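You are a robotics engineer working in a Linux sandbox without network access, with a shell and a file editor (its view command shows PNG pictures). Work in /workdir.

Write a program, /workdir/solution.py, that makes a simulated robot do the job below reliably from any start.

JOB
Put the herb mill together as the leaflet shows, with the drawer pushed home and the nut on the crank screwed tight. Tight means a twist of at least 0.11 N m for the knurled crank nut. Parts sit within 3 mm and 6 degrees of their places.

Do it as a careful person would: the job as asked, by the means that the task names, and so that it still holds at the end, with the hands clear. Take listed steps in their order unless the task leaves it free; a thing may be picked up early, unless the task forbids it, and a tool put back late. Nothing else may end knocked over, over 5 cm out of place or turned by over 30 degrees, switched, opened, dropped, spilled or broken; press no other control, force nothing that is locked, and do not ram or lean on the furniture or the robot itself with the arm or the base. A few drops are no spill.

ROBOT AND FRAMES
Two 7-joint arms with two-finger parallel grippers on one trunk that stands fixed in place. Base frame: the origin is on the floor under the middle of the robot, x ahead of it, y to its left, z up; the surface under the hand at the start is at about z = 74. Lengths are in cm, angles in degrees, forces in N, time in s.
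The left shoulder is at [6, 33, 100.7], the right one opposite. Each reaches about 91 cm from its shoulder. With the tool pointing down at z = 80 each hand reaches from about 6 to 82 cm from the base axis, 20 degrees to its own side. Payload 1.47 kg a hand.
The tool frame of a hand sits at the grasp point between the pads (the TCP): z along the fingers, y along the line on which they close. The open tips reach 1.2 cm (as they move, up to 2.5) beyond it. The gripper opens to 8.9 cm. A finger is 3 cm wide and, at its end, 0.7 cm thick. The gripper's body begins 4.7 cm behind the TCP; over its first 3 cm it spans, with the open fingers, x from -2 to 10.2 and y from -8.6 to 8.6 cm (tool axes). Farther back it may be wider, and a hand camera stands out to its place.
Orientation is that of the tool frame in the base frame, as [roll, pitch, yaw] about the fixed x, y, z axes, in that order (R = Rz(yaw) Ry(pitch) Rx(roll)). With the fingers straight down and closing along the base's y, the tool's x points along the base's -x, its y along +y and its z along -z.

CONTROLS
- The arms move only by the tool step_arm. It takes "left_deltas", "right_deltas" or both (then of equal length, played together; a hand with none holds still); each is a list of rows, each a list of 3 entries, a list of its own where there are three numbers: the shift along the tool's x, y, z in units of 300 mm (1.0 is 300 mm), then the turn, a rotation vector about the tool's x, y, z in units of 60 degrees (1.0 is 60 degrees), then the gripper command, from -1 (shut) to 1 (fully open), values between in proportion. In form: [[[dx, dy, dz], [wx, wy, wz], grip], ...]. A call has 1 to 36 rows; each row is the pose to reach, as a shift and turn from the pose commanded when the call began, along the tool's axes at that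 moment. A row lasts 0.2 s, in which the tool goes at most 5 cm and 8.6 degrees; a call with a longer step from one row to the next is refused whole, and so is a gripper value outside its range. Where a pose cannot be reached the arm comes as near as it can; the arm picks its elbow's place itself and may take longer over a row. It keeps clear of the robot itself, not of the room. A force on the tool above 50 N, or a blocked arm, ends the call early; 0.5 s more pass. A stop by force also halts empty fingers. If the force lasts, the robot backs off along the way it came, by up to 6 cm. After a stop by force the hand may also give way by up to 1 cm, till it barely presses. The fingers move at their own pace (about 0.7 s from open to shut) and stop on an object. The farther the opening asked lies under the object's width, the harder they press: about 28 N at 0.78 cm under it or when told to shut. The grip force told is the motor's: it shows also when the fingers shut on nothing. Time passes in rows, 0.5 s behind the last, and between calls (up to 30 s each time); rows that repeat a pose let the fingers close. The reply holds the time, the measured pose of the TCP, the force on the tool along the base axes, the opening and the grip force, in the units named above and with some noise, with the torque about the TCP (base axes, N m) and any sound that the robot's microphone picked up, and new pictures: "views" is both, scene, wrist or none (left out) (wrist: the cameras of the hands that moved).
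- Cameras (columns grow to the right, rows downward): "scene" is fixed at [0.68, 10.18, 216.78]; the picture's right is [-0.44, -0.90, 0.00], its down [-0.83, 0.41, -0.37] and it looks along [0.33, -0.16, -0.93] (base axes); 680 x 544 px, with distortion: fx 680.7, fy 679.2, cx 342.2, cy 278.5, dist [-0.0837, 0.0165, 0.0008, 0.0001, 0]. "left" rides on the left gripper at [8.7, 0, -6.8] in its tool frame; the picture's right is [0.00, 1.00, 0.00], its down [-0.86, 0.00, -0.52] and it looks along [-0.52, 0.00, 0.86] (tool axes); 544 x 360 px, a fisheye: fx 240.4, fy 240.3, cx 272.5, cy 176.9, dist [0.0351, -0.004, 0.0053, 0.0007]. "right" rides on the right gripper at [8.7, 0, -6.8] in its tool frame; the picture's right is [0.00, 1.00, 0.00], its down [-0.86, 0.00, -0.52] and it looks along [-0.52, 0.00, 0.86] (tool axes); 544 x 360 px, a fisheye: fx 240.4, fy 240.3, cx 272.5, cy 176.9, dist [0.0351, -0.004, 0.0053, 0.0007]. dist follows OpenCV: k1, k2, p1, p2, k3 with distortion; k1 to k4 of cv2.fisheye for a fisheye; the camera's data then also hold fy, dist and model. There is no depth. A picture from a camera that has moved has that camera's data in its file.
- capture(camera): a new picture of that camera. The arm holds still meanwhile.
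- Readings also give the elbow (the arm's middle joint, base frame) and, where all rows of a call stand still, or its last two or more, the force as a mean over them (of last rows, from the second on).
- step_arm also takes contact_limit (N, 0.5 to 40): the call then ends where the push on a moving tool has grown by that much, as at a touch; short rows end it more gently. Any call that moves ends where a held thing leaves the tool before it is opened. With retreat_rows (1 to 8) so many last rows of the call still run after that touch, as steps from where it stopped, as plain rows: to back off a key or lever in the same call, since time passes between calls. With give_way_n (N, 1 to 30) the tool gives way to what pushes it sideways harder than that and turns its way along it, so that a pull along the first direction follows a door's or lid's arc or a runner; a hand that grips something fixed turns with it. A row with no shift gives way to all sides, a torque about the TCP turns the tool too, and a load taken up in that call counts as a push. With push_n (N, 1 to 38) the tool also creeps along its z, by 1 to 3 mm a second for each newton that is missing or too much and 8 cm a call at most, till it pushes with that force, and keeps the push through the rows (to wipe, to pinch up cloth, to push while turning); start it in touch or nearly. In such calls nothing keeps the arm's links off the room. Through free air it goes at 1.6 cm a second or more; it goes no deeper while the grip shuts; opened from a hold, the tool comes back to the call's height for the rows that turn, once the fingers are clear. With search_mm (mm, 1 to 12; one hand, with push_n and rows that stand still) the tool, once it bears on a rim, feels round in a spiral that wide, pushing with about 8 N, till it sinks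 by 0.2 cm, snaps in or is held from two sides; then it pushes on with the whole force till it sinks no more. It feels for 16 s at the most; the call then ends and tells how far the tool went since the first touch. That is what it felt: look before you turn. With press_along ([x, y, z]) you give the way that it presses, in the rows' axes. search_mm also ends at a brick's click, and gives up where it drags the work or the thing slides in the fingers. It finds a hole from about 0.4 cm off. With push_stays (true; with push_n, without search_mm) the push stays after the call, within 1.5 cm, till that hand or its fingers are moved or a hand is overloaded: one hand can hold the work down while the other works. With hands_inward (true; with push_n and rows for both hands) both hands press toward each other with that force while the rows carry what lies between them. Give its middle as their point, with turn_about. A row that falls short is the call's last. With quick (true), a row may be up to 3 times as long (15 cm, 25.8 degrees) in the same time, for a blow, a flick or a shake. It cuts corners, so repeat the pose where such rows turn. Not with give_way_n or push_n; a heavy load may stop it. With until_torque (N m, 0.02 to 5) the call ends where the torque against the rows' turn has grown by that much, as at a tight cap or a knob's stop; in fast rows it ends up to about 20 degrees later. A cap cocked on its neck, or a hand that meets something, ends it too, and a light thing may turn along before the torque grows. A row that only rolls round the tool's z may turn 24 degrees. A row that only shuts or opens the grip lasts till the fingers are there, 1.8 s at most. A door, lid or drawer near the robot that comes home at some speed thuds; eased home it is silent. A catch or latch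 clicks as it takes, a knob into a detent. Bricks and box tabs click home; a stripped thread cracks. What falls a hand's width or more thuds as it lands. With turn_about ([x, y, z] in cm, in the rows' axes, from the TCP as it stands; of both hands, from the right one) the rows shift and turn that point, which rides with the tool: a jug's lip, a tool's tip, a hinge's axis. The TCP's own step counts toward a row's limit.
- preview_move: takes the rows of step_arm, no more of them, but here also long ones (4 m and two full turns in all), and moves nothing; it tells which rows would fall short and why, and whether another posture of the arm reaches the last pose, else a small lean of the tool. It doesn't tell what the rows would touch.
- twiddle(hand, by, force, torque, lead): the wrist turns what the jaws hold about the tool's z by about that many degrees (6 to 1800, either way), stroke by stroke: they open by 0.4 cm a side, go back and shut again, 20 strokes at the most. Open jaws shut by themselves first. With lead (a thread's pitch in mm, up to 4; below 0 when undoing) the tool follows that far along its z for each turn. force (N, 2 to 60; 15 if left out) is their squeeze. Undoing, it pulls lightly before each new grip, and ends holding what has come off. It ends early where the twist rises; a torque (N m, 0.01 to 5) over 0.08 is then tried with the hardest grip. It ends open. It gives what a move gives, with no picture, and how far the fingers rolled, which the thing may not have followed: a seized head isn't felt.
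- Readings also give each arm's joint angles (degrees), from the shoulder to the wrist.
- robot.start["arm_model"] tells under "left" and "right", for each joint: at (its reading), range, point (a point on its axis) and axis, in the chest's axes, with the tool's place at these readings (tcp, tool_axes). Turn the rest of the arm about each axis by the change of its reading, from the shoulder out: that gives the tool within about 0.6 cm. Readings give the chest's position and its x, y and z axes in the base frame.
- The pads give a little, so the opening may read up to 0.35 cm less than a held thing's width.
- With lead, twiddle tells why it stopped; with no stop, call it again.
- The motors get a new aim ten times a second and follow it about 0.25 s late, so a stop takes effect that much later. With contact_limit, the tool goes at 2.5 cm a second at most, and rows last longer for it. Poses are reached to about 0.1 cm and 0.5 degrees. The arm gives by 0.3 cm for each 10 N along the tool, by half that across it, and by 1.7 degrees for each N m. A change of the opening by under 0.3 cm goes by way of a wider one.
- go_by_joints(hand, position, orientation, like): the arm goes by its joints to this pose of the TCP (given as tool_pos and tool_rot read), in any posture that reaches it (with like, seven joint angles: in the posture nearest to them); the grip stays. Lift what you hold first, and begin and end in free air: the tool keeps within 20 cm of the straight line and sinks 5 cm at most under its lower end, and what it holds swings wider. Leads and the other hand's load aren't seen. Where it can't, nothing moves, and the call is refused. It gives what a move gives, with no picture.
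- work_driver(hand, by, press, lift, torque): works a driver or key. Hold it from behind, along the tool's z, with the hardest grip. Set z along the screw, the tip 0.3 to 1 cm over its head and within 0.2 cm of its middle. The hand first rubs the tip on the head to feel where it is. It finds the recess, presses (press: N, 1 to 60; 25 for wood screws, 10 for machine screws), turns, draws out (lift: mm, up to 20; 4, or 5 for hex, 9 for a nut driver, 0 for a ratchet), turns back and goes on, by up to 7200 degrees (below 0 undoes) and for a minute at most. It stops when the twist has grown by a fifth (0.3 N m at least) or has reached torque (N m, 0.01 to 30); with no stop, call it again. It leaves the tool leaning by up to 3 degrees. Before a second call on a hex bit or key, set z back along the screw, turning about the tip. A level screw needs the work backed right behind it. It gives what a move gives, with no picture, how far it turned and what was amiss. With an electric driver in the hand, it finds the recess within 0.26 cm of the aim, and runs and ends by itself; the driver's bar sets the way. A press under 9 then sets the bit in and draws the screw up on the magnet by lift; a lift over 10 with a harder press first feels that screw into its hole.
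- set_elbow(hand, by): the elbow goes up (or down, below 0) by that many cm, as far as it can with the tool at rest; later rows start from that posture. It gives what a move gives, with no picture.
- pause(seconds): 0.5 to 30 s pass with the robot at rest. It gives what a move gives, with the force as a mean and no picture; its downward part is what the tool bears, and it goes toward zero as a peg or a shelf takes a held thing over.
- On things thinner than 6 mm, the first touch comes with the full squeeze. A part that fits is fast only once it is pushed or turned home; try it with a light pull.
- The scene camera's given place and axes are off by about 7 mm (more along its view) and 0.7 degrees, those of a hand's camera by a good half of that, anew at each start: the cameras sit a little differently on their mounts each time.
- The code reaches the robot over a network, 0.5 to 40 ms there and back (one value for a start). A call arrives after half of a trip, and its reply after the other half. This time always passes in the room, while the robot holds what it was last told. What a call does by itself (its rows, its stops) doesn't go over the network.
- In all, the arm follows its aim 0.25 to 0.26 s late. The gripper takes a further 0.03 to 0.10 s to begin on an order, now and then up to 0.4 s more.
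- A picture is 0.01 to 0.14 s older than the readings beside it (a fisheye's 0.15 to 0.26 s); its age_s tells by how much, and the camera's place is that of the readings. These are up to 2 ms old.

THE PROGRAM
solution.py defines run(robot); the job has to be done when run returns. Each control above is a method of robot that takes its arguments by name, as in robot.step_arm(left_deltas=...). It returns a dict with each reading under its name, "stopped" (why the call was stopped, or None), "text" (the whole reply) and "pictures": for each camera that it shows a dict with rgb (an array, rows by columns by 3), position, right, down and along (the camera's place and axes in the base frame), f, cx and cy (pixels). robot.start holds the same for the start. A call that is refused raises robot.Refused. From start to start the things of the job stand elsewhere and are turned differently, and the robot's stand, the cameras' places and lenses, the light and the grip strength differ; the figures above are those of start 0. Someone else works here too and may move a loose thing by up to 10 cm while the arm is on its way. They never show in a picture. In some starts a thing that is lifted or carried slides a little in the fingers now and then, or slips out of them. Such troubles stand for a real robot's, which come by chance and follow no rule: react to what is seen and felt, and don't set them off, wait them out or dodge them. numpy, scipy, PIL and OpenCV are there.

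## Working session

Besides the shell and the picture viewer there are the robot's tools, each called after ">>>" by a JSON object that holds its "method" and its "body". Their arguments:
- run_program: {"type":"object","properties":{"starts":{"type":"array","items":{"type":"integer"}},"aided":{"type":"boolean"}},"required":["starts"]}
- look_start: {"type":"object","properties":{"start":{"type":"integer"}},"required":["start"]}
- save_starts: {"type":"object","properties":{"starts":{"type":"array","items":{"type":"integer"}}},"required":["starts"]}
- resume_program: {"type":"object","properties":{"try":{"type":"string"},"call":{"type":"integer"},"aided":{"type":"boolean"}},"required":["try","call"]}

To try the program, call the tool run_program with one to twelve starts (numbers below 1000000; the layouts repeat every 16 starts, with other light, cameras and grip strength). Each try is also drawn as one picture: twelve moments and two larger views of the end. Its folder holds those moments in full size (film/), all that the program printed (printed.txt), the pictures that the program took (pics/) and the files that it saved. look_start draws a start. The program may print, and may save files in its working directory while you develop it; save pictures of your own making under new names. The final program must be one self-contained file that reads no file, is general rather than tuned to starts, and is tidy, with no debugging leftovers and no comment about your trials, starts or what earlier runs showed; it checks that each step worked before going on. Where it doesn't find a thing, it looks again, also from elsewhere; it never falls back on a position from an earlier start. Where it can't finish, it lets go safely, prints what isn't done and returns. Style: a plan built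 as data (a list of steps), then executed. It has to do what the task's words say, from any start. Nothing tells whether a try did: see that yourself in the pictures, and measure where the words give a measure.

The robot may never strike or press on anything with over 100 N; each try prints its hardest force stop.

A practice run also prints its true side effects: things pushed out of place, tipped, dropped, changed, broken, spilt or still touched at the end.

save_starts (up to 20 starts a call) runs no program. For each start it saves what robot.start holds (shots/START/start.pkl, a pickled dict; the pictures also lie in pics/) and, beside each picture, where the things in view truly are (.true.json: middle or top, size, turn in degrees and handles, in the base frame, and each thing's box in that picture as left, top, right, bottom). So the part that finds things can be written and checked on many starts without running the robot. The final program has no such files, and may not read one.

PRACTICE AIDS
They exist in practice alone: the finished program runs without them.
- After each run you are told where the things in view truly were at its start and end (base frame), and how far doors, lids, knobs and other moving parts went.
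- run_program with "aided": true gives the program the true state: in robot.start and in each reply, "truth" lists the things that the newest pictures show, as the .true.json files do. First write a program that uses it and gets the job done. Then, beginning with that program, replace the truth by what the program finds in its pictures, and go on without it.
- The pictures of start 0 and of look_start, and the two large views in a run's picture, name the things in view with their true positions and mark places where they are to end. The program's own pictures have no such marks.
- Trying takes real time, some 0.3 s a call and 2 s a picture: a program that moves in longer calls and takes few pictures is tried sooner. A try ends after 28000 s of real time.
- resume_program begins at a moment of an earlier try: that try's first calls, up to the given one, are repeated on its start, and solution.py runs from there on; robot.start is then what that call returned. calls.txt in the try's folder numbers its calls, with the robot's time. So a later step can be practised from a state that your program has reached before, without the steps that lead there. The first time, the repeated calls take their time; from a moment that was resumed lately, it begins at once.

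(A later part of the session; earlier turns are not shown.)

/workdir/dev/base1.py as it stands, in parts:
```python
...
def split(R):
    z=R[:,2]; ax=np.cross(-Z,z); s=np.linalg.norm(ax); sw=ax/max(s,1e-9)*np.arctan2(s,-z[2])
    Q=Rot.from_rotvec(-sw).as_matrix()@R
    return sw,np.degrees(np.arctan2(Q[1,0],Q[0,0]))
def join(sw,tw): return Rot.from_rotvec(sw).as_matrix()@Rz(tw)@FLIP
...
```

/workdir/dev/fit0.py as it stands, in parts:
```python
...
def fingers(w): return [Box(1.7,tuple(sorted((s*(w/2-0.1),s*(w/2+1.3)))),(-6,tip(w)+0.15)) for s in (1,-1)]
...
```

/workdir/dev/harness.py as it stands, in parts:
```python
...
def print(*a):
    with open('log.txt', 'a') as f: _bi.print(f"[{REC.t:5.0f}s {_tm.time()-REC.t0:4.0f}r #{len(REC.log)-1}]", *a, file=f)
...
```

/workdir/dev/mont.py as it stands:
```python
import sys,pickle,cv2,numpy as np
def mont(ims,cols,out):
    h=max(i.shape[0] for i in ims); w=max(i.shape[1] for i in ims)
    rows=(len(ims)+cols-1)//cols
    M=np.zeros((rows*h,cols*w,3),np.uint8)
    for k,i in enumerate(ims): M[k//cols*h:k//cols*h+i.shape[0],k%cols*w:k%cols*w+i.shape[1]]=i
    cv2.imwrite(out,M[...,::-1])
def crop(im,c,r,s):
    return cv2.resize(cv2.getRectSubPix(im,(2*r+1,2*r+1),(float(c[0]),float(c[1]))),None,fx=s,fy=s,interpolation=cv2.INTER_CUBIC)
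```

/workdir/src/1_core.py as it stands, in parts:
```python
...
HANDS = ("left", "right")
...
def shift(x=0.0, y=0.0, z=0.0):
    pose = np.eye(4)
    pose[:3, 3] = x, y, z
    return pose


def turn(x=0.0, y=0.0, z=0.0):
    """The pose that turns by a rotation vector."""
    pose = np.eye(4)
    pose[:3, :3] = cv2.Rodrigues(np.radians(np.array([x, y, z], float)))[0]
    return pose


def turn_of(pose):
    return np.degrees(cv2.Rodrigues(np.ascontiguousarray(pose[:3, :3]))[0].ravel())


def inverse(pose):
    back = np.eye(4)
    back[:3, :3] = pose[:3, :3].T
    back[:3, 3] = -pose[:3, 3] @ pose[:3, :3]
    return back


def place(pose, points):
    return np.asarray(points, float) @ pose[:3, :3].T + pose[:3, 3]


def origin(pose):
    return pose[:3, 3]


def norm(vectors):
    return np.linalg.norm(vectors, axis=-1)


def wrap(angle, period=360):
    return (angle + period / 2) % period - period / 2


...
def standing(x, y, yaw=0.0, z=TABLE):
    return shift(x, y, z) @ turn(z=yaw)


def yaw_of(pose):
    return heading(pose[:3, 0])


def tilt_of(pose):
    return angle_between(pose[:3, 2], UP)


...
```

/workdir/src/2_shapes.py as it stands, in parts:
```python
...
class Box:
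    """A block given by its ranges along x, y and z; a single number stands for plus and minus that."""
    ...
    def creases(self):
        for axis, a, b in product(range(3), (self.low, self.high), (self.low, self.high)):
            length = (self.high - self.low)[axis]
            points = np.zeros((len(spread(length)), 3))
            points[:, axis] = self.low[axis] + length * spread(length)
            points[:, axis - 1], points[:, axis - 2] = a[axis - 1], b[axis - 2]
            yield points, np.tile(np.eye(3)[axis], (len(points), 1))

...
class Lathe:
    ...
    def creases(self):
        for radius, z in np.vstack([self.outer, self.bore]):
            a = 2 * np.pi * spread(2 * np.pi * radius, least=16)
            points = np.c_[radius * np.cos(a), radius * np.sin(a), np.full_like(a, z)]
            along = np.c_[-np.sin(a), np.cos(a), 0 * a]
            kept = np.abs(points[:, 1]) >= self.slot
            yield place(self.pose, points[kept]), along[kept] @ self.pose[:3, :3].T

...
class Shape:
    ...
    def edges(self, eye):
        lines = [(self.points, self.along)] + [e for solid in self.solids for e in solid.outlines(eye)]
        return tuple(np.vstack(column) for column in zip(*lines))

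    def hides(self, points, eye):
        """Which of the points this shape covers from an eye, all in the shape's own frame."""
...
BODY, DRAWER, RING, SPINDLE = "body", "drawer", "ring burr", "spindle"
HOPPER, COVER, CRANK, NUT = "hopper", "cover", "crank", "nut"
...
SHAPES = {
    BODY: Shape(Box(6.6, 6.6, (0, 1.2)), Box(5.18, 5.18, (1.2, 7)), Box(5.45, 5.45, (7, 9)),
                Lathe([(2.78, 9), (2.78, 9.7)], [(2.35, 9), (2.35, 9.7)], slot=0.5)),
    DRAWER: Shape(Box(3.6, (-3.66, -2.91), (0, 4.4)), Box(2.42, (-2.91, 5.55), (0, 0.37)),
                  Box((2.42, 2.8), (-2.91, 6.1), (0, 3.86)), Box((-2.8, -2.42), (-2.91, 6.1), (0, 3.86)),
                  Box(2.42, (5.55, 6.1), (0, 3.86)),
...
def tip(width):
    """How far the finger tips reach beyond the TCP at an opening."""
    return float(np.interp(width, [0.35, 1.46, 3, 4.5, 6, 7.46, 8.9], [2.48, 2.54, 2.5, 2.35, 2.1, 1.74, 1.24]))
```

```bash
cd /workdir; cut -c1-170 runs/013_start23/log.txt; grep -c True runs/01[34]*/log.txt; ls -la runs/013_start23; df -h . | tail -1
```

```text
[    6s    9r #2] survey left [41.17 42.96 99.65] -16 24.4 [-11.2, -43.6, -8.5, 159.6, 6.5, 34.6, -23.0] False None
[    6s   11r #3] survey right [ 41.09 -43.01  99.82] 16 24.4 [12.8, -50.3, -32.5, 158.5, -26.6, 38.2, 0.7] False None
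[    8s   15r #5] survey left [64.17 43.08 97.7 ] -10 42.5 [-2.1, 5.4, -8.4, 121.1, 15.2, 23.7, -22.6] False None
[    8s   16r #6] survey right [ 64.12 -43.01  97.73] 10 42.5 [44.9, 9.8, -56.8, 120.1, 30.1, 26.6, -33.2] False None
[   10s   21r #8] survey left [64.06 14.97 97.64] 17 44.5 [19.5, 9.0, -0.7, 115.8, -21.2, 27.2, 35.3] False None
[   10s   22r #9] survey right [ 64.13 -15.04  97.71] -17 44.6 [77.7, 18.0, -61.8, 116.2, 11.7, 26.0, 12.0] False None
[   12s   27r #11] survey left [41.12 14.96 99.79] 27 27.7 [26.6, -33.9, 6.4, 152.4, -21.5, 36.6, 47.3] False None
[   12s   29r #12] survey right [ 41.1  -15.02  99.83] -27 27.6 [163.9, 48.8, -133.2, 151.8, 31.6, 39.5, 7.7] False None
[   18s   36r #15] cal left [71.9  20.48 91.78] 83 57.0 [28.0, 36.6, -24.1, 79.7, 17.6, 57.0, 73.0] False None
[   22s   41r #17] cal left [66.59 18.94 90.46] 0 39.4 [11.9, 18.2, 2.5, 128.5, 7.0, -11.8, -6.5] False None
[   25s   46r #19] cal left [70.68 15.19 91.94] -83 57.1 [5.2, 35.3, 14.2, 79.5, -10.4, 56.5, -76.9] False None
[   30s   52r #21] inspect drawer left [61.77 52.28 90.68] 0 40.4 [-8.5, 12.1, -10.0, 126.3, 7.4, 10.8, -5.6] False None
[   33s   58r #23] hover drawer left [65.43 53.54 84.63] 55 56.0 [-4.9, 39.3, -19.1, 83.5, 13.9, 59.6, 46.9] False None
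[   37s   63r #25] inspect ring burr left [50.38 17.84 88.85] 0 28.2 [13.6, -5.7, 5.9, 152.2, 3.6, 2.6, -2.9] False None
[   40s   68r #27] hover ring burr left [54.16 16.5  83.29] -57 44.0 [14.4, 17.7, 4.7, 117.8, -2.0, 44.8, -55.7] False None
[   44s   73r #29] inspect spindle left [62.45 36.5  98.27] 0 40.1 [4.2, 0.1, -7.7, 127.0, 0.4, 21.8, -0.4] False None
[   47s   79r #31] hover spindle left [66.2  36.55 91.89] -20 55.0 [0.7, 28.0, -5.2, 87.2, 2.7, 64.7, -21.9] False None
[   50s   83r #33] inspect cover left [74.83  5.09 88.92] 0 55.3 [22.2, 39.7, -0.2, 86.1, 0.2, 23.3, 0.2] False None
[   52s   88r #35] hover cover left [77.87  4.05 83.48] 0 61.9 [22.0, 57.9, -0.1, 57.8, 0.0, 44.2, 0.1] False None
[   54s   92r #37] inspect crank left [57.87  1.4  89.58] 0 42.1 [28.4, 16.0, 2.8, 122.5, -3.3, 10.8, 2.6] False None
[   57s   98r #39] hover crank left [62.35  2.9  82.48] 11 56.7 [29.6, 41.5, -2.0, 81.2, 1.6, 57.4, 10.1] False None
[   61s  101r #40] [7.5, -40.7, -21.3, 137.0, -13.9, 82.0, -7.1]
[   66s  109r #42] cal right [67.52 16.59 91.01] 83 62.4 [57.9, 60.2, -40.2, 52.8, 41.1, 52.4, -98.5] False None
[   69s  114r #44] cal right [67.78 13.41 90.4 ] 0 54.5 [69.6, 52.1, -42.4, 81.9, 74.1, 20.8, -47.0] False None
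[   73s  119r #46] cal right [70.7  12.31 90.97] -83 62.4 [58.4, 65.4, -55.8, 51.4, 58.7, 58.5, 62.6] False None
[   76s  123r #48] inspect hopper right [ 63.36 -19.63  91.27] 0 40.4 [77.7, 27.3, -65.9, 121.5, 58.7, 24.2, -41.7] False None
[   78s  127r #50] hover hopper right [ 67.14 -18.81  86.38] 0 56.1 [50.3, 50.7, -55.9, 81.1, 42.8, 70.7, -22.6] False None
[   80s  131r #52] inspect nut right [ 69.27 -11.48  89.52] 0 48.0 [65.4, 40.0, -53.5, 102.8, 61.0, 30.4, -39.8] False None
[   83s  134r #54] hover nut right [ 72.72 -10.37  83.75] 0 61.1 [43.5, 62.1, -49.1, 59.7, 45.4, 70.0, -18.9] False None
[   87s  139r #55] [115.1, 45.2, -150.2, 136.9, 20.8, 84.5, -45.2]
[   87s  139r #55] end
runs/013_start16/log.txt:0
runs/013_start17/log.txt:0
runs/013_start18/log.txt:0
runs/013_start19/log.txt:0
runs/013_start20/log.txt:0
runs/013_start21/log.txt:0
runs/013_start22/log.txt:1
runs/013_start23/log.txt:0
runs/014_start25/log.txt:0
runs/014_start26/log.txt:0
runs/014_start27/log.txt:0
runs/014_start28/log.txt:0
runs/014_start29/log.txt:0
runs/014_start30/log.txt:0
runs/014_start31/log.txt:1
runs/014_start72/log.txt:0
total 19808
drwxr-xr-x  4 agent agent     4096 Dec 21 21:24 .
drwxr-xr-x 44 agent agent     4096 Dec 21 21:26 ..
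-rw-r--r--  1 agent agent     1002 Jan  1  1970 calls.txt
drwxr-xr-x  2 agent agent     4096 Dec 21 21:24 film
-rw-r--r--  1 agent agent  1314812 Jan  1  1970 film.png
-rw-r--r--  1 agent agent     3448 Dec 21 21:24 log.txt
drwxr-xr-x  2 agent agent     4096 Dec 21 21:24 pics
-rw-r--r--  1 agent agent        0 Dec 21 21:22 printed.txt
-rw-r--r--  1 agent agent 18923244 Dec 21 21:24 rec.pkl
-rw-r--r--  1 agent agent    19249 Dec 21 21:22 solution.py
/dev/vda        252G  2.4G   79G   3% /
```

```bash
cd /workdir && head -13 runs/014_start31/log.txt | cut -c1-170; grep -B2 -A1 True runs/013_start22/log.txt | cut -c1-170; python3 - <<'E'
import pickle
for f in ('runs/014_start31','runs/013_start22'):
    L=pickle.load(open(f+'/rec.pkl','rb'))
    for i,(n,k,r) in enumerate(L):
        if 'reach' in r['text']: print(i,[l for l in r['text'].split('\n') if 'reach' in l or 'command' in l], r['left_tool_rot'],r['left_joint angles'])
print(L[1][2]['text']); print(L[2][2]['text'], L[2][2].keys())
E
for f in runs/01[34]*/log.txt; do grep -E "#(40|55|3[0-9]|4[0-9])\] \[" $f | cut -c18-; done | head -40
```

```text
[    6s    9r #2] survey left [41.08 43.04 99.78] -16 24.4 [6.7, -48.0, -26.9, 159.3, -18.5, 36.0, -5.3] False None
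[    6s   11r #3] survey right [ 41.15 -42.99  99.8 ] 16 24.3 [-3.9, -45.0, -15.9, 159.8, -3.8, 34.3, -15.8] False None
[    8s   15r #5] survey left [64.13 43.07 97.59] -10 42.4 [31.2, 7.3, -42.3, 120.8, 24.0, 24.8, -29.1] False None
[    8s   17r #6] survey right [ 64.14 -43.03  97.75] 10 42.4 [10.3, 5.6, -20.9, 121.2, 17.3, 23.8, -24.0] False None
[   10s   22r #8] survey left [64.01 14.91 97.56] 17 44.5 [58.4, 11.6, -41.0, 116.7, -6.2, 25.3, 24.8] False None
[   10s   24r #9] survey right [ 64.1  -14.88  97.79] -17 44.7 [30.7, 9.2, -12.3, 115.8, -17.3, 26.7, 32.7] False None
[   12s   28r #11] survey left [41.15 15.06 99.59] 27 27.5 [61.3, -36.6, -24.7, 150.2, -47.5, 47.2, 66.1] False None
[   12s   31r #12] survey right [ 41.32 -14.98  99.83] -27 27.8 [38.8, -33.4, -5.2, 151.5, -31.7, 39.3, 54.7] False None
[   18s   38r #15] cal left [53.81 22.86 91.79] 82 39.7 [71.6, 0.7, -60.0, 128.0, 1.9, 41.6, 80.0] False None
[   22s   44r #17] cal left [48.51 21.48 90.5 ] 0 21.3 [57.8, -14.1, -52.6, 145.7, -132.8, 2.1, 118.8] False None
[   33s   59r #20] cal left [52.38 17.62 91.98] 8 39.7 [-154.9, -26.5, 170.5, 88.2, -175.0, -55.8, -175.8] True None
[   45s   70r #22] Traceback (most recent call last):
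  File "solution.py", line 438, in run
[   68s  110r #44] inspect cover right [ 59.15 -28.84  89.74] 0 34.6 [128.9, -52.5, -93.0, 114.6, 94.8, -56.6, -114.4] False None
[   71s  116r #46] hover cover right [ 62.82 -28.7   84.44] 0 50.1 [173.3, -79.2, -103.4, 28.5, 106.9, -93.1, -162.9] False None
[   72s  118r #48] inspect crank right [ 62.51 -28.66  87.77] 0 50.2 [175.5, -76.6, -104.4, 24.2, 108.2, -95.9, -164.9] True None
[   75s  123r #50] hover crank right [ 41.01 -27.14  82.54] 34 28.6 [129.5, -54.0, -94.5, 126.4, 118.2, -66.3, -154.7] False None
19 ['left hand out of reach, approached as far as the arm can: row 13 (row 13: joint 5, 7 at its end (1 is at the shoulder); short by 0.1 cm and 4.0 degrees)'] [178.9, -10.0, -10.3] [-154.9, -26.5, 170.5, 88.2, -175.0, -55.8, -175.8]
22 ['left hand out of reach, approached as far as the arm can: row 16 (row 16: joint 6, 7 at its end (1 is at the shoulder); short by 0.5 cm and 6.0 degrees)'] [171.7, -9.0, 37.9] [-118.1, -79.3, 74.1, 102.1, -95.0, -94.7, 175.3]
47 ['right hand out of reach, approached as far as the arm can: row 2 (row 2: joint 1, 6 at its end (1 is at the shoulder); short by 3.1 cm and 1.0 degrees)'] [-179.7, 0.1, 0.2] [20.4, -44.7, -29.9, 136.7, -20.8, 84.3, 0.6]
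55 ['right hand out of reach, approached as far as the arm can: row 2 (row 2: joint 6 at its end (1 is at the shoulder); short by 1.2 cm and 1.0 degrees)'] [-179.7, 0.1, 0.2] [20.4, -44.6, -29.8, 136.7, -20.8, 84.3, 0.6]
time: 5.8
left_tool_pos: [41.2, 42.96, 99.69]
left_tool_rot: [179.9, -30.9, 0.2]
left_ft_force: [-0.7, 0.2, 0.1]
left_ft_torque: [0.0, -0.01, 0.05]
left_grip_width: 8.93
left_gripper_force: 0.0
left_joint angles: [-1.3, -45.3, -18.7, 159.6, -6.9, 34.5, -13.4]
left_elbow: [-11.54, 34.48, 124.66]
right_tool_pos: [41.09, -43.06, 99.59]
right_tool_rot: [179.9, -30.9, 0.0]
right_ft_force: [-0.7, -0.7, -0.2]
right_ft_torque: [0.01, -0.04, 0.01]
right_grip_width: 8.87
right_gripper_force: 0.0
right_joint angles: [20.1, -53.9, -38.9, 157.9, -36.8, 41.4, 8.2]
right_elbow: [-13.16, -43.2, 121.41]
left joints allow a turn about the tool's z of: [200.0, -240.0]
right joints allow a turn about the tool's z of: [240.0, -210.0]
chest position: [-0.02, -0.01, 100.69]
chest axes: [[1.0, 0.0, 0.0001], [0.0, 1.0, 0.0], [-0.0001, 0.0, 1.0]]
taken dict_keys(['stopped', 'text', 'taken', 'truth', 'pictures', 'tag'])
] [-16.0, -37.5, -4.6, 137.8, -2.8, 79.5, -19.0]
] [39.8, -55.0, -40.0, 135.4, -31.8, 91.9, 12.9]
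] [17.1, -43.3, -27.7, 136.2, -18.7, 83.9, -1.8]
] [55.8, -67.0, -44.2, 133.4, -41.0, 102.2, 24.6]
] [17.5, -43.5, -27.9, 136.5, -19.0, 83.9, -1.3]
] [76.8, -85.5, -42.0, 130.6, -50.9, 120.9, 40.3]
] [-20.5, -36.9, -1.4, 137.0, -1.0, 80.0, -21.3]
] [62.0, -72.5, -44.4, 132.8, -44.2, 107.2, 29.7]
] [111.7, 45.9, -148.2, 136.1, 22.3, 85.6, -46.6]
] [17.0, -43.6, -27.7, 136.8, -18.7, 83.5, -1.7]
] [34.2, -51.5, -37.5, 136.0, -28.4, 88.9, 9.2]
] [20.5, -44.7, -29.9, 136.8, -20.9, 84.3, 0.7]
] [168.8, -72.6, -117.4, 22.1, 121.5, -95.9, -167.6]
] [7.5, -40.7, -21.3, 137.0, -13.9, 82.0, -7.1]
] [115.1, 45.2, -150.2, 136.9, 20.8, 84.5, -45.2]
] [53.9, -65.4, -43.5, 133.9, -39.7, 100.7, 23.2]
] [-2.2, -39.0, -14.5, 137.5, -9.3, 80.6, -12.2]
] [49.8, -62.0, -42.7, 134.2, -37.4, 98.0, 20.5]
] [-4.4, -38.4, -13.2, 137.2, -8.2, 80.3, -13.6]
] [76.3, -84.7, -42.3, 130.6, -50.8, 120.0, 40.1]
] [22.1, -46.0, -30.9, 136.7, -21.6, 85.3, 1.5]
] [65.9, -75.4, -43.8, 132.1, -45.8, 110.5, 32.7]
] [42.8, -56.5, -41.2, 134.8, -33.2, 93.3, 14.7]
] [47.6, -60.1, -42.6, 134.4, -36.0, 96.1, 18.4]
] [127.2, 41.3, -158.2, 137.4, 14.3, 82.0, -38.0]
] [36.8, -53.3, -38.4, 135.8, -29.9, 90.4, 11.1]
] [110.6, 46.7, -147.4, 136.0, 23.2, 86.2, -47.3]
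] [36.3, -52.6, -38.2, 135.6, -29.2, 90.2, 10.5]
```

```bash
cd /workdir && cat > /tmp/v.py <<'E'
import pickle,sys,cv2,numpy as np
sys.path.insert(0,'/workdir/dev'); from mont import mont
L=pickle.load(open('/workdir/runs/013_start17/rec.pkl','rb'))
ims=[]
for n,k,r in L:
    if n=='capture' and r['tag'].split()[0] in('cal','hover'):
        im=r['pictures'][k['camera']]['rgb']; ims.append((255*(im/255.)**.75).astype(np.uint8))
mont(ims[:12],3,'/tmp/a.png')
E
python3 /tmp/v.py && echo ok
```

```text
ok
```

View /tmp/a.png

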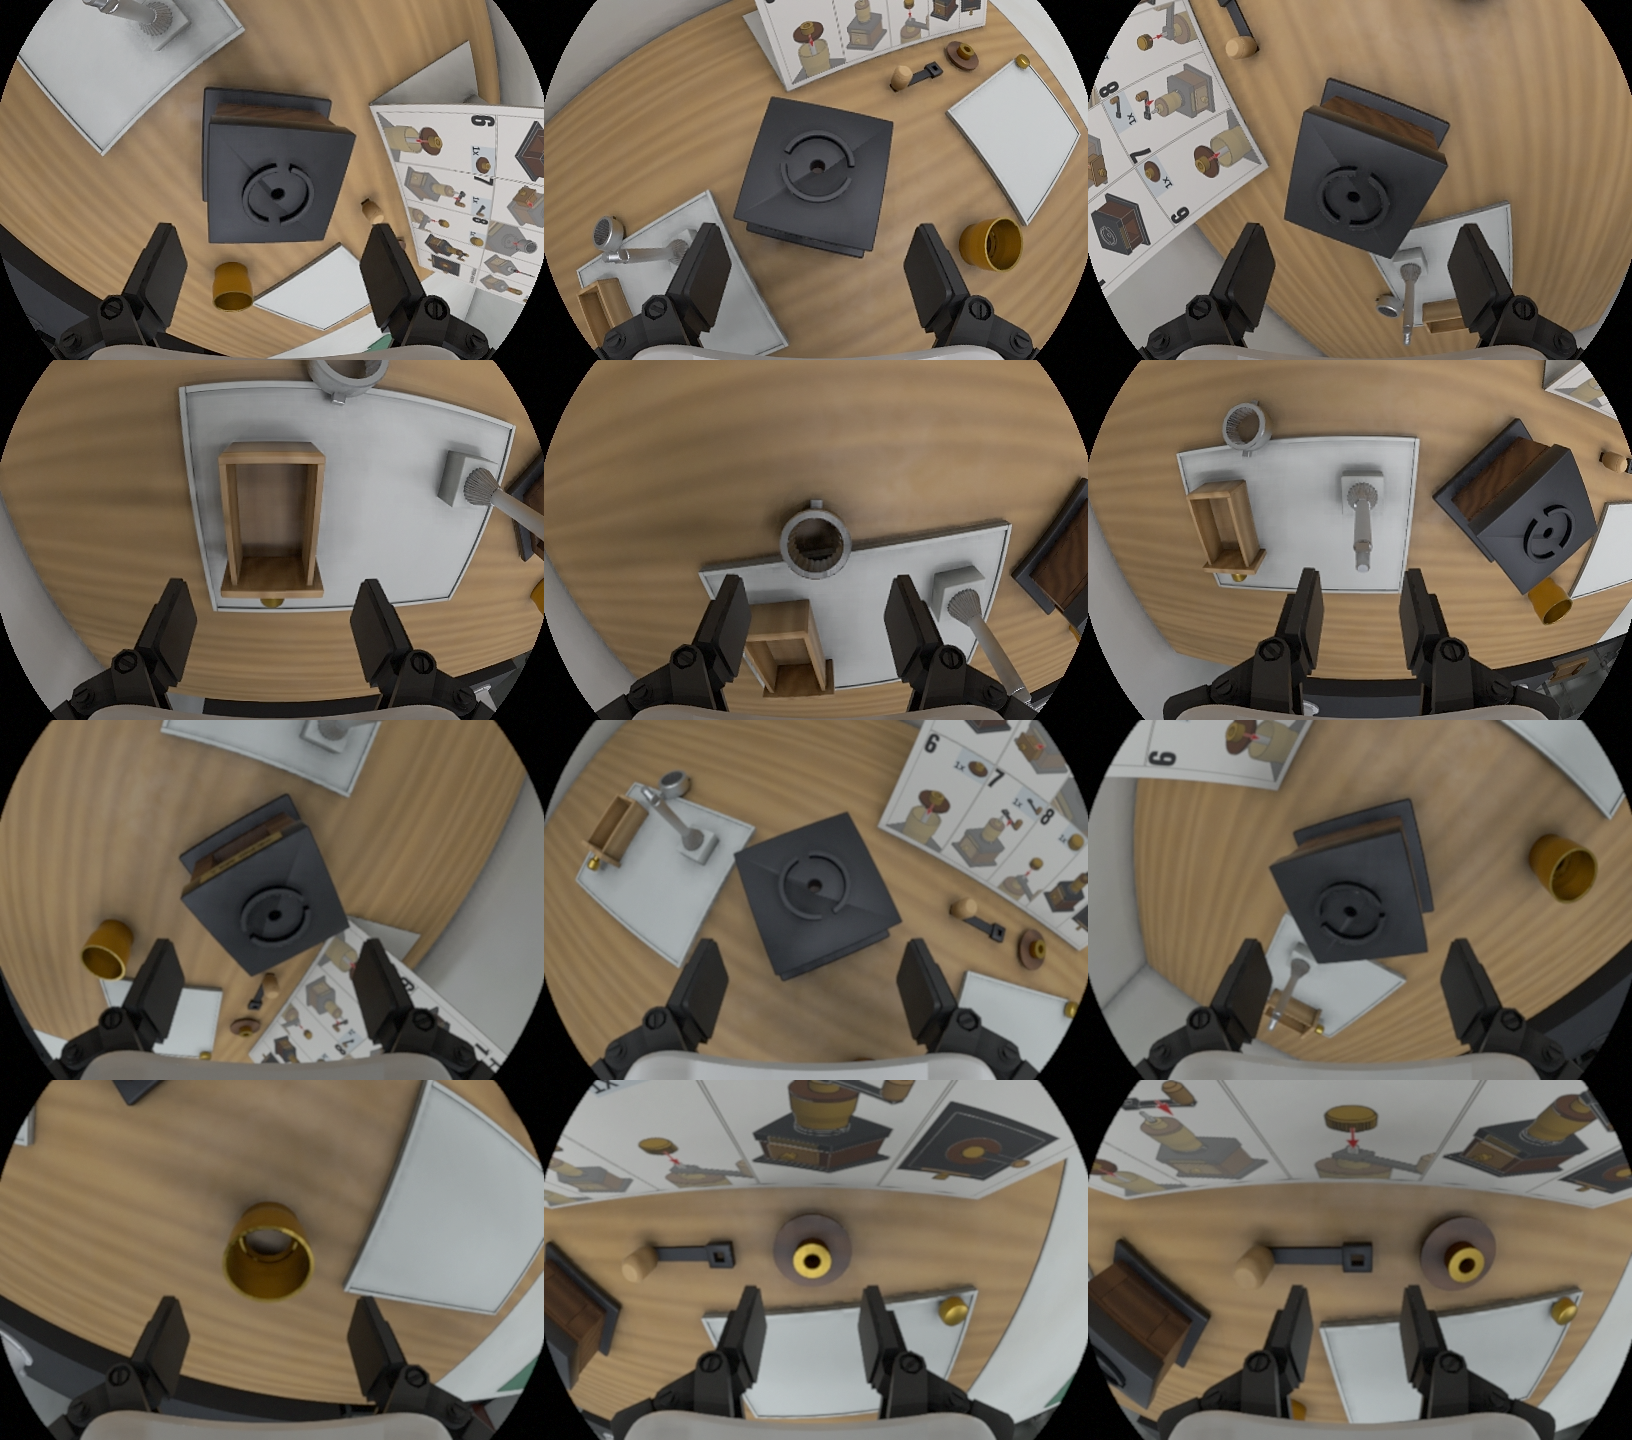

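```bash
cd /workdir/src && cat >> 2_shapes.py <<'E'


def finger_blocks(width):
    """Both fingers with their linkage, in the tool frame."""
    half, end = width / 2, tip(width)
    sizes = [(1.5, 0.8, (end - 3.3, end)), (1.6, 2.0, (end - 4.8, end - 3.3)), (1.7, 4.2, (-4.7, end - 4.8))]
    return [Box(x, sorted((side * half, side * (half + thick))), z) for x, thick, z in sizes for side in (1, -1)]
E
cat > 3_vision.py <<'E'


# --------------------------------------------------------------------------------------- vision

MOUNT = np.array([[0, -0.8558, -0.5173, 8.68], [1, 0, 0, 0], [0, -0.5173, 0.8558, -6.76], [0, 0, 0, 1]])
IMAGE_CIRCLE, LAST_ROW = 262, 322


class View:
    """A picture from a hand camera. mounts holds the cameras' poses on the tools, as calibrated."""

    def __init__(self, picture, hand, tool, width, mounts):
        self.lens, self.hand, self.tool, self.width, self.mounts = picture, hand, tool, width, mounts
        self.image = cv2.GaussianBlur(picture["rgb"].astype(np.float32), (0, 0), 0.6)
        rows, columns = np.indices(self.image.shape[:2])
        self.framed = (np.hypot(columns - picture["cx"], rows - picture["cy"]) < IMAGE_CIRCLE)
        self.framed &= (rows > 4) & (rows < LAST_ROW)
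        self.framed[:, [0, -1]] = False
        self.fingers = np.zeros(self.framed.shape, np.uint8)
        for block in finger_blocks(width):
            self.paint(self.fingers, place(tool, np.vstack([points for points, _ in block.creases()])))

    @property
    def eye(self):
        return self.tool @ self.mounts[self.hand]

    def project(self, points):
        x, y, z = np.moveaxis(place(inverse(self.eye), points), -1, 0)
        radius = np.maximum(np.hypot(x, y), 1e-9)
        off_axis = np.minimum(np.arctan2(radius, z), 1.5)
        scale = off_axis * np.polyval([*self.lens["dist"][::-1], 1], off_axis ** 2) / radius
        return np.stack([self.lens["f"] * scale * x + self.lens["cx"],
                         self.lens["fy"] * scale * y + self.lens["cy"]], axis=-1)

    def paint(self, mask, points):
        hull = cv2.convexHull(self.project(points).round().astype(np.int32))
        cv2.fillConvexPoly(mask, hull, 1)
        cv2.polylines(mask, [hull], True, 1, 4)

    def shows(self, points):
        """Which points lie in the picture and are not behind the fingers."""
        height, width = self.framed.shape
        columns, rows = np.clip(self.project(points).round().astype(int), 0, [width - 1, height - 1]).T
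        beside = np.abs(place(inverse(self.tool), points)[:, 1]) > self.width / 2 - 0.05
        return self.framed[rows, columns] & ~(beside & (self.fingers[rows, columns] > 0))

    def colours(self, pixels):
        pixels = pixels.astype(np.float32)
        return cv2.remap(self.image, pixels[..., 0], pixels[..., 1], cv2.INTER_CUBIC)

    def seek_edges(self, pixels, normals, reach):
        """Looks across each expected edge for a real one: how far off it is and how clear, 0 to 1."""
        steps = np.arange(-reach - 1, reach + 1.01, 0.5)
        line = pixels[:, None] + normals[:, None] * steps[:, None]
        along = normals[:, None, ::-1] * [1, -1]
        profile = sum(self.colours(line + k * along) for k in (-1, 0, 1)) / 3
        slope = norm(profile[:, 2:] - profile[:, :-2]) / (profile.mean(axis=(1, 2))[:, None] + 25)
        before, middle, after = slope[:, :-2], slope[:, 1:-1], slope[:, 2:]
        steps = steps[2:-2]
        merit = np.minimum(middle, 0.25) ** 0.7 * np.exp(-0.5 * (steps / (0.6 * reach)) ** 2)
        merit *= (middle > before) & (middle >= after)
        best = np.arange(len(pixels)), merit.argmax(axis=1)
        bend = np.minimum(before[best] - 2 * middle[best] + after[best], -1e-6)
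        clarity = np.clip((middle[best] - 0.03) / 0.1, 0, 1) * (merit[best] > 0)
        return (steps[best[1]] + 0.25 * (before[best] - after[best]) / bend) * (clarity > 0), clarity

    def match(self, shape, pose, reach, covers=()):
        """The shape's visible edge points, with how each one's picture moves across its edge."""
        eye = origin(self.eye)
        local, along = shape.edges(place(inverse(pose), eye))
        points, along = place(pose, local), along @ pose[:3, :3].T
        seen = self.shows(points)
        for other, at in [(shape, pose), *covers]:
            seen[seen] = ~other.hides(place(inverse(at), points[seen]), place(inverse(at), eye))
        points, along = points[seen], along[seen]
        pixels = self.project(points)
        moves = np.stack([self.project(points + 0.01 * axis) - pixels for axis in np.eye(3)], axis=1) / 0.01
        tangents = np.einsum("ni,nij->nj", along, moves)
        kept = norm(tangents) > 0.3 * self.lens["f"] / norm(points - eye)
        if not kept.any():
            return np.zeros((0, 3)), np.zeros((0, 3)), np.zeros(0), np.zeros(0)
        normals = tangents[kept, ::-1] * [-1, 1] / norm(tangents[kept])[:, None]
        gradients = np.einsum("nij,nj->ni", moves[kept], normals)
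        return (points[kept], gradients, *self.seek_edges(pixels[kept], normals, reach))


def nudged(pose, change):
    return pose @ shift(*change[:3]) @ turn(*change[3:])


def fit(views, shape, pose, slack, reaches=(5, 3, 2, 2), covers=(), pivot=None, mount_slack=None):
    """Moves a shape until its edges lie on those in the views.

    slack is the doubt about the pose: three shifts and three turns about the pivot. With mount_slack
    the cameras' mounts are corrected too. Returns the pose and the share of its edges that were found.
    """
    def effect(points, gradients, frame):
        turning = np.radians(np.cross(points - origin(frame), gradients))
        return np.c_[gradients @ frame[:3, :3], turning @ frame[:3, :3]]

    pivot = shift(*origin(pose)) if pivot is None else pivot
    offset, mounts = inverse(pivot) @ pose, views[0].mounts
    first_mounts = dict(mounts)
    doubts = np.r_[slack, mount_slack, mount_slack] if mount_slack else np.array(slack)
    stiffness, state, support = 0.3 / np.maximum(doubts, 1e-4) ** 2, np.zeros(len(doubts)), 0.0
    for reach in reaches:
        rows, gaps, clarities = [], [], []
        for view in views:
            points, gradients, gap, clarity = view.match(shape, pose, reach, covers)
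            row = effect(points, gradients, nudged(pivot, state[:6]))
            if mount_slack:
                row = np.hstack([row] + [-effect(points, gradients, view.eye) * (view.hand == h) for h in HANDS])
            rows.append(row), gaps.append(gap), clarities.append(clarity)
        rows, gaps, clarities = np.vstack(rows), np.concatenate(gaps), np.concatenate(clarities)
        if len(gaps) < 12:
            return pose, 0.0
        change = np.zeros(len(state))
        for _ in range(8):
            weights = clarities ** 2 / (1 + ((gaps - rows @ change) / (0.2 * reach)) ** 2)
            change = np.linalg.solve(rows.T @ (rows * weights[:, None]) + np.diag(stiffness),
                                     rows.T @ (weights * gaps) - stiffness * state)
        state += change
        pose = nudged(pivot, state[:6]) @ offset
        if mount_slack:
            mounts.update({h: nudged(first_mounts[h], c) for h, c in zip(HANDS, state[6:].reshape(2, 6))})
        support = np.mean(clarities * np.exp(-0.5 * ((gaps - rows @ change) / 0.8) ** 2))
    return pose, support
E
cat > /workdir/dev/off.py <<'E'
import pickle,glob,sys,time,json,os
sys.path.insert(0,'/workdir/dev')
_src=''.join(open(f).read() for f in sorted(glob.glob('/workdir/src/[1-9]_*.py')))
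exec(compile(_src,'/tmp/all.py','exec')); open('/tmp/all.py','w').write(_src)
from mont import mont
np.set_printoptions(precision=2, suppress=True, linewidth=200)
TRUE = {BODY: 'herb mill body', DRAWER: 'powder drawer', RING: 'ring burr', SPINDLE: 'burr spindle', HOPPER: 'brass hopper', COVER: 'hopper cover', CRANK: 'mill crank', NUT: 'knurled crank nut'}
PERIOD={BODY:360,DRAWER:360,RING:180,SPINDLE:90,HOPPER:1e-3,COVER:1e-3,CRANK:360,NUT:1e-3}
def true_pose(name,truth):
    t = truth.get(TRUE.get(name,name))
    if t is None: return None
    return standing(*t['centre'][:2], t['yaw'], t['foot_top_z'][0]) @ shift(x=-3.7 * (name == CRANK))
def pose_of(r,hand):
    a,b,c=r[hand+'_tool_rot']; return shift(*r[hand+'_tool_pos'])@turn(z=c)@turn(y=b)@turn(x=a)
def load(d,only=None):
    L=pickle.load(open(d+'/rec.pkl','rb')); mounts={h:MOUNT.copy() for h in HANDS}; V=[]; truth={}
    for i,(n,k,r) in enumerate(L):
        for x in r.get('truth') or []: truth[x['name']]=x
        if 'left_tool_pos' in r: last=r
        if n=='capture' and (only is None or only(i,r)):
            h=k['camera']; v=View(r['pictures'][h],h,pose_of(last,h),last[h+'_grip_width'],mounts); v.tag=r.get('tag',''); v.truth=dict(truth); v.call=i; V.append(v)
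    return V,mounts
def err(name,pose,truth):
    T=true_pose(name,truth); return np.r_[origin(pose)-origin(T),wrap(yaw_of(pose)-yaw_of(T),PERIOD[name]),tilt_of(pose)-truth[TRUE[name]]['tilt']]
def overlay(v,items,size=400,covers=(),full=False,gamma=.7):
    U=[];C=[]
    for shape,pose in items:
        p,g,gap,cl=v.match(shape,pose,2,covers); U.append(v.project(p)); C.append(cl*np.exp(-.5*(gap/.8)**2))
    u=np.vstack(U); c=np.concatenate(C); rgb=v.lens['rgb']
    if full or not len(u): im=cv2.resize(rgb,None,fx=size/544,fy=size/544,interpolation=cv2.INTER_CUBIC); q=(u+.5)*size/544-.5
    else:
        lo,hi=u.min(0),u.max(0); ctr=np.round((lo+hi)/2); r=int((hi-lo).max()/2+8); k=size/(2*r+1)
        im=cv2.resize(cv2.getRectSubPix(rgb,(2*r+1,2*r+1),tuple(map(float,ctr))),(size,size),interpolation=cv2.INTER_CUBIC); q=(u-ctr+r+.5)*k-.5
    im=(255*(im/255.)**gamma).astype(np.uint8)
    for a,w in zip(q,c): cv2.circle(im,(int(round(a[0]*8)),int(round(a[1]*8))),9,(int(255*(1-w)),int(255*w),0),-1,cv2.LINE_AA,3)
    return im
COL=sorted(glob.glob('/workdir/runs/01[34]_start*'))
E
cat > /workdir/dev/t1.py <<'E'
from off import *
out={}
for d in COL:
    V,M=load(d); t=time.time()
    S=[v for v in V if v.tag=='survey']; C=[v for v in V if v.tag=='cal']
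    P=shift(.3,-.3)@true_pose(BODY,S[-1].truth)@turn(z=2)
    P,s1=fit(S,SHAPES[BODY],P,[1,1,0,0,0,5],(8,5,3),mount_slack=[.4]*3+[.4]*3)
    M1=dict(M)
    P,s2=fit(S+C,SHAPES[BODY],P,[1,1,0,0,0,5],(8,5,3,2,2),mount_slack=[.4]*3+[.4]*3)
    print(d[-7:],round(s1,2),round(s2,2),err(BODY,P,S[-1].truth)[[0,1,3]],*[np.r_[origin(inverse(MOUNT)@M[h]),turn_of(inverse(MOUNT)@M[h])] for h in HANDS],round(time.time()-t,1))
    out[d]=(dict(M),P)
pickle.dump(out,open('/tmp/cal.pkl','wb'))
V,M=load(COL[1]); M.update(out[COL[1]][0]); ims=[]
for v in V[8:14]+V[14:20:2]:
    im=(255*(v.lens['rgb']/255.)**.6).astype(np.uint8); e=cv2.Canny(((v.fingers>0)|~v.framed).astype(np.uint8)*255,50,100)>0; im[e]=(255,0,255); ims.append(im)
mont(ims[2:8],3,'/tmp/a.png')
E
cd /workdir/dev && python3 t1.py
```

```text
start16 0.64 0.65 [-0.02  0.03  0.06] [ 0.02 -0.31 -0.03 -0.11 -0.34  0.13] [-0.25 -0.16  0.53 -0.09  0.3   0.49] 2.6
start17 0.7 0.72 [ 0.01 -0.01  0.02] [-0.01  0.02  0.29 -0.03 -0.09 -0.09] [ 0.27  0.19 -0.17 -0.09  0.15  0.16] 2.4
start18 0.68 0.69 [0.02 0.02 0.15] [ 0.03 -0.3   0.58 -0.65  0.32 -0.36] [ 0.03  0.28 -0.05 -0.04  0.21 -0.09] 3.0
start19 0.71 0.72 [ 0.04 -0.04  0.25] [ 0.14  0.29  0.47  0.11  0.03 -0.02] [-0.08  0.03 -0.51  0.32  0.31  0.23] 2.9
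start20 0.72 0.73 [ 0.    0.03 -0.33] [ 0.06  0.04  0.24 -0.05  0.14 -0.09] [ 0.38  0.04 -0.11 -0.11  0.04 -0.4 ] 2.9
start21 0.73 0.74 [ 0.05  0.01 -0.03] [-0.31  0.25  0.99  0.16 -0.1   0.35] [-0.1   0.35 -1.14 -0.28  0.06 -0.01] 2.8
start22 0.68 0.7 [-0.02 -0.03  0.5 ] [ 0.11 -0.05 -0.74  0.08 -0.34 -0.02] [ 0.07  0.51  0.33  0.42 -0.07 -0.24] 2.4
start23 0.6 0.67 [0.04 0.01 0.42] [ 0.23 -0.31 -0.14  0.08  0.29 -0.2 ] [0.44 0.44 0.12 0.29 0.56 0.03] 2.5
start25 0.64 0.66 [-0.02  0.01 -0.41] [-0.06  0.16  0.59  0.18  0.44  0.24] [ 0.6   0.22 -0.    0.38 -0.15  0.04] 2.7
start26 0.75 0.73 [-0.05  0.01  0.  ] [0.04 0.21 0.03 0.5  0.25 0.41] [ 0.23  0.01 -1.06 -0.19  0.12  0.24] 1.7
start27 0.72 0.73 [-0.    0.02  0.52] [-0.06  0.12  0.09 -0.3  -0.05  0.04] [-0.13 -0.24 -0.44 -0.21 -0.24 -0.  ] 2.1
start28 0.6 0.7 [-0.01 -0.03  0.28] [ 0.2   0.27 -0.51 -0.01  0.3  -0.2 ] [ 0.16  0.57  0.43  0.1   0.59 -0.1 ] 1.7
start29 0.67 0.68 [-0.04 -0.02  0.17] [-0.12  0.26 -0.08  0.04 -0.1   0.17] [ 0.36  0.03 -0.15  0.27 -0.04  0.05] 2.0
start30 0.65 0.64 [-0.03  0.07 -0.25] [ 0.39  0.02 -0.18  0.15 -0.24  0.64] [-0.51  0.09  0.03  0.15  0.16  0.24] 1.9
start31 0.78 0.79 [ 0.01  0.03 -0.47] [ 0.21  0.12  0.47 -0.18 -0.1   0.13] [-0.37  0.18 -0.75 -0.07  0.1  -0.23] 2.1
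start72 0.75 0.73 [ 0.   -0.02 -0.1 ] [ 0.3   0.2  -0.25  0.6  -0.49 -0.11] [-0.22  0.08 -0.52  0.14 -0.12 -0.12] 2.1
```

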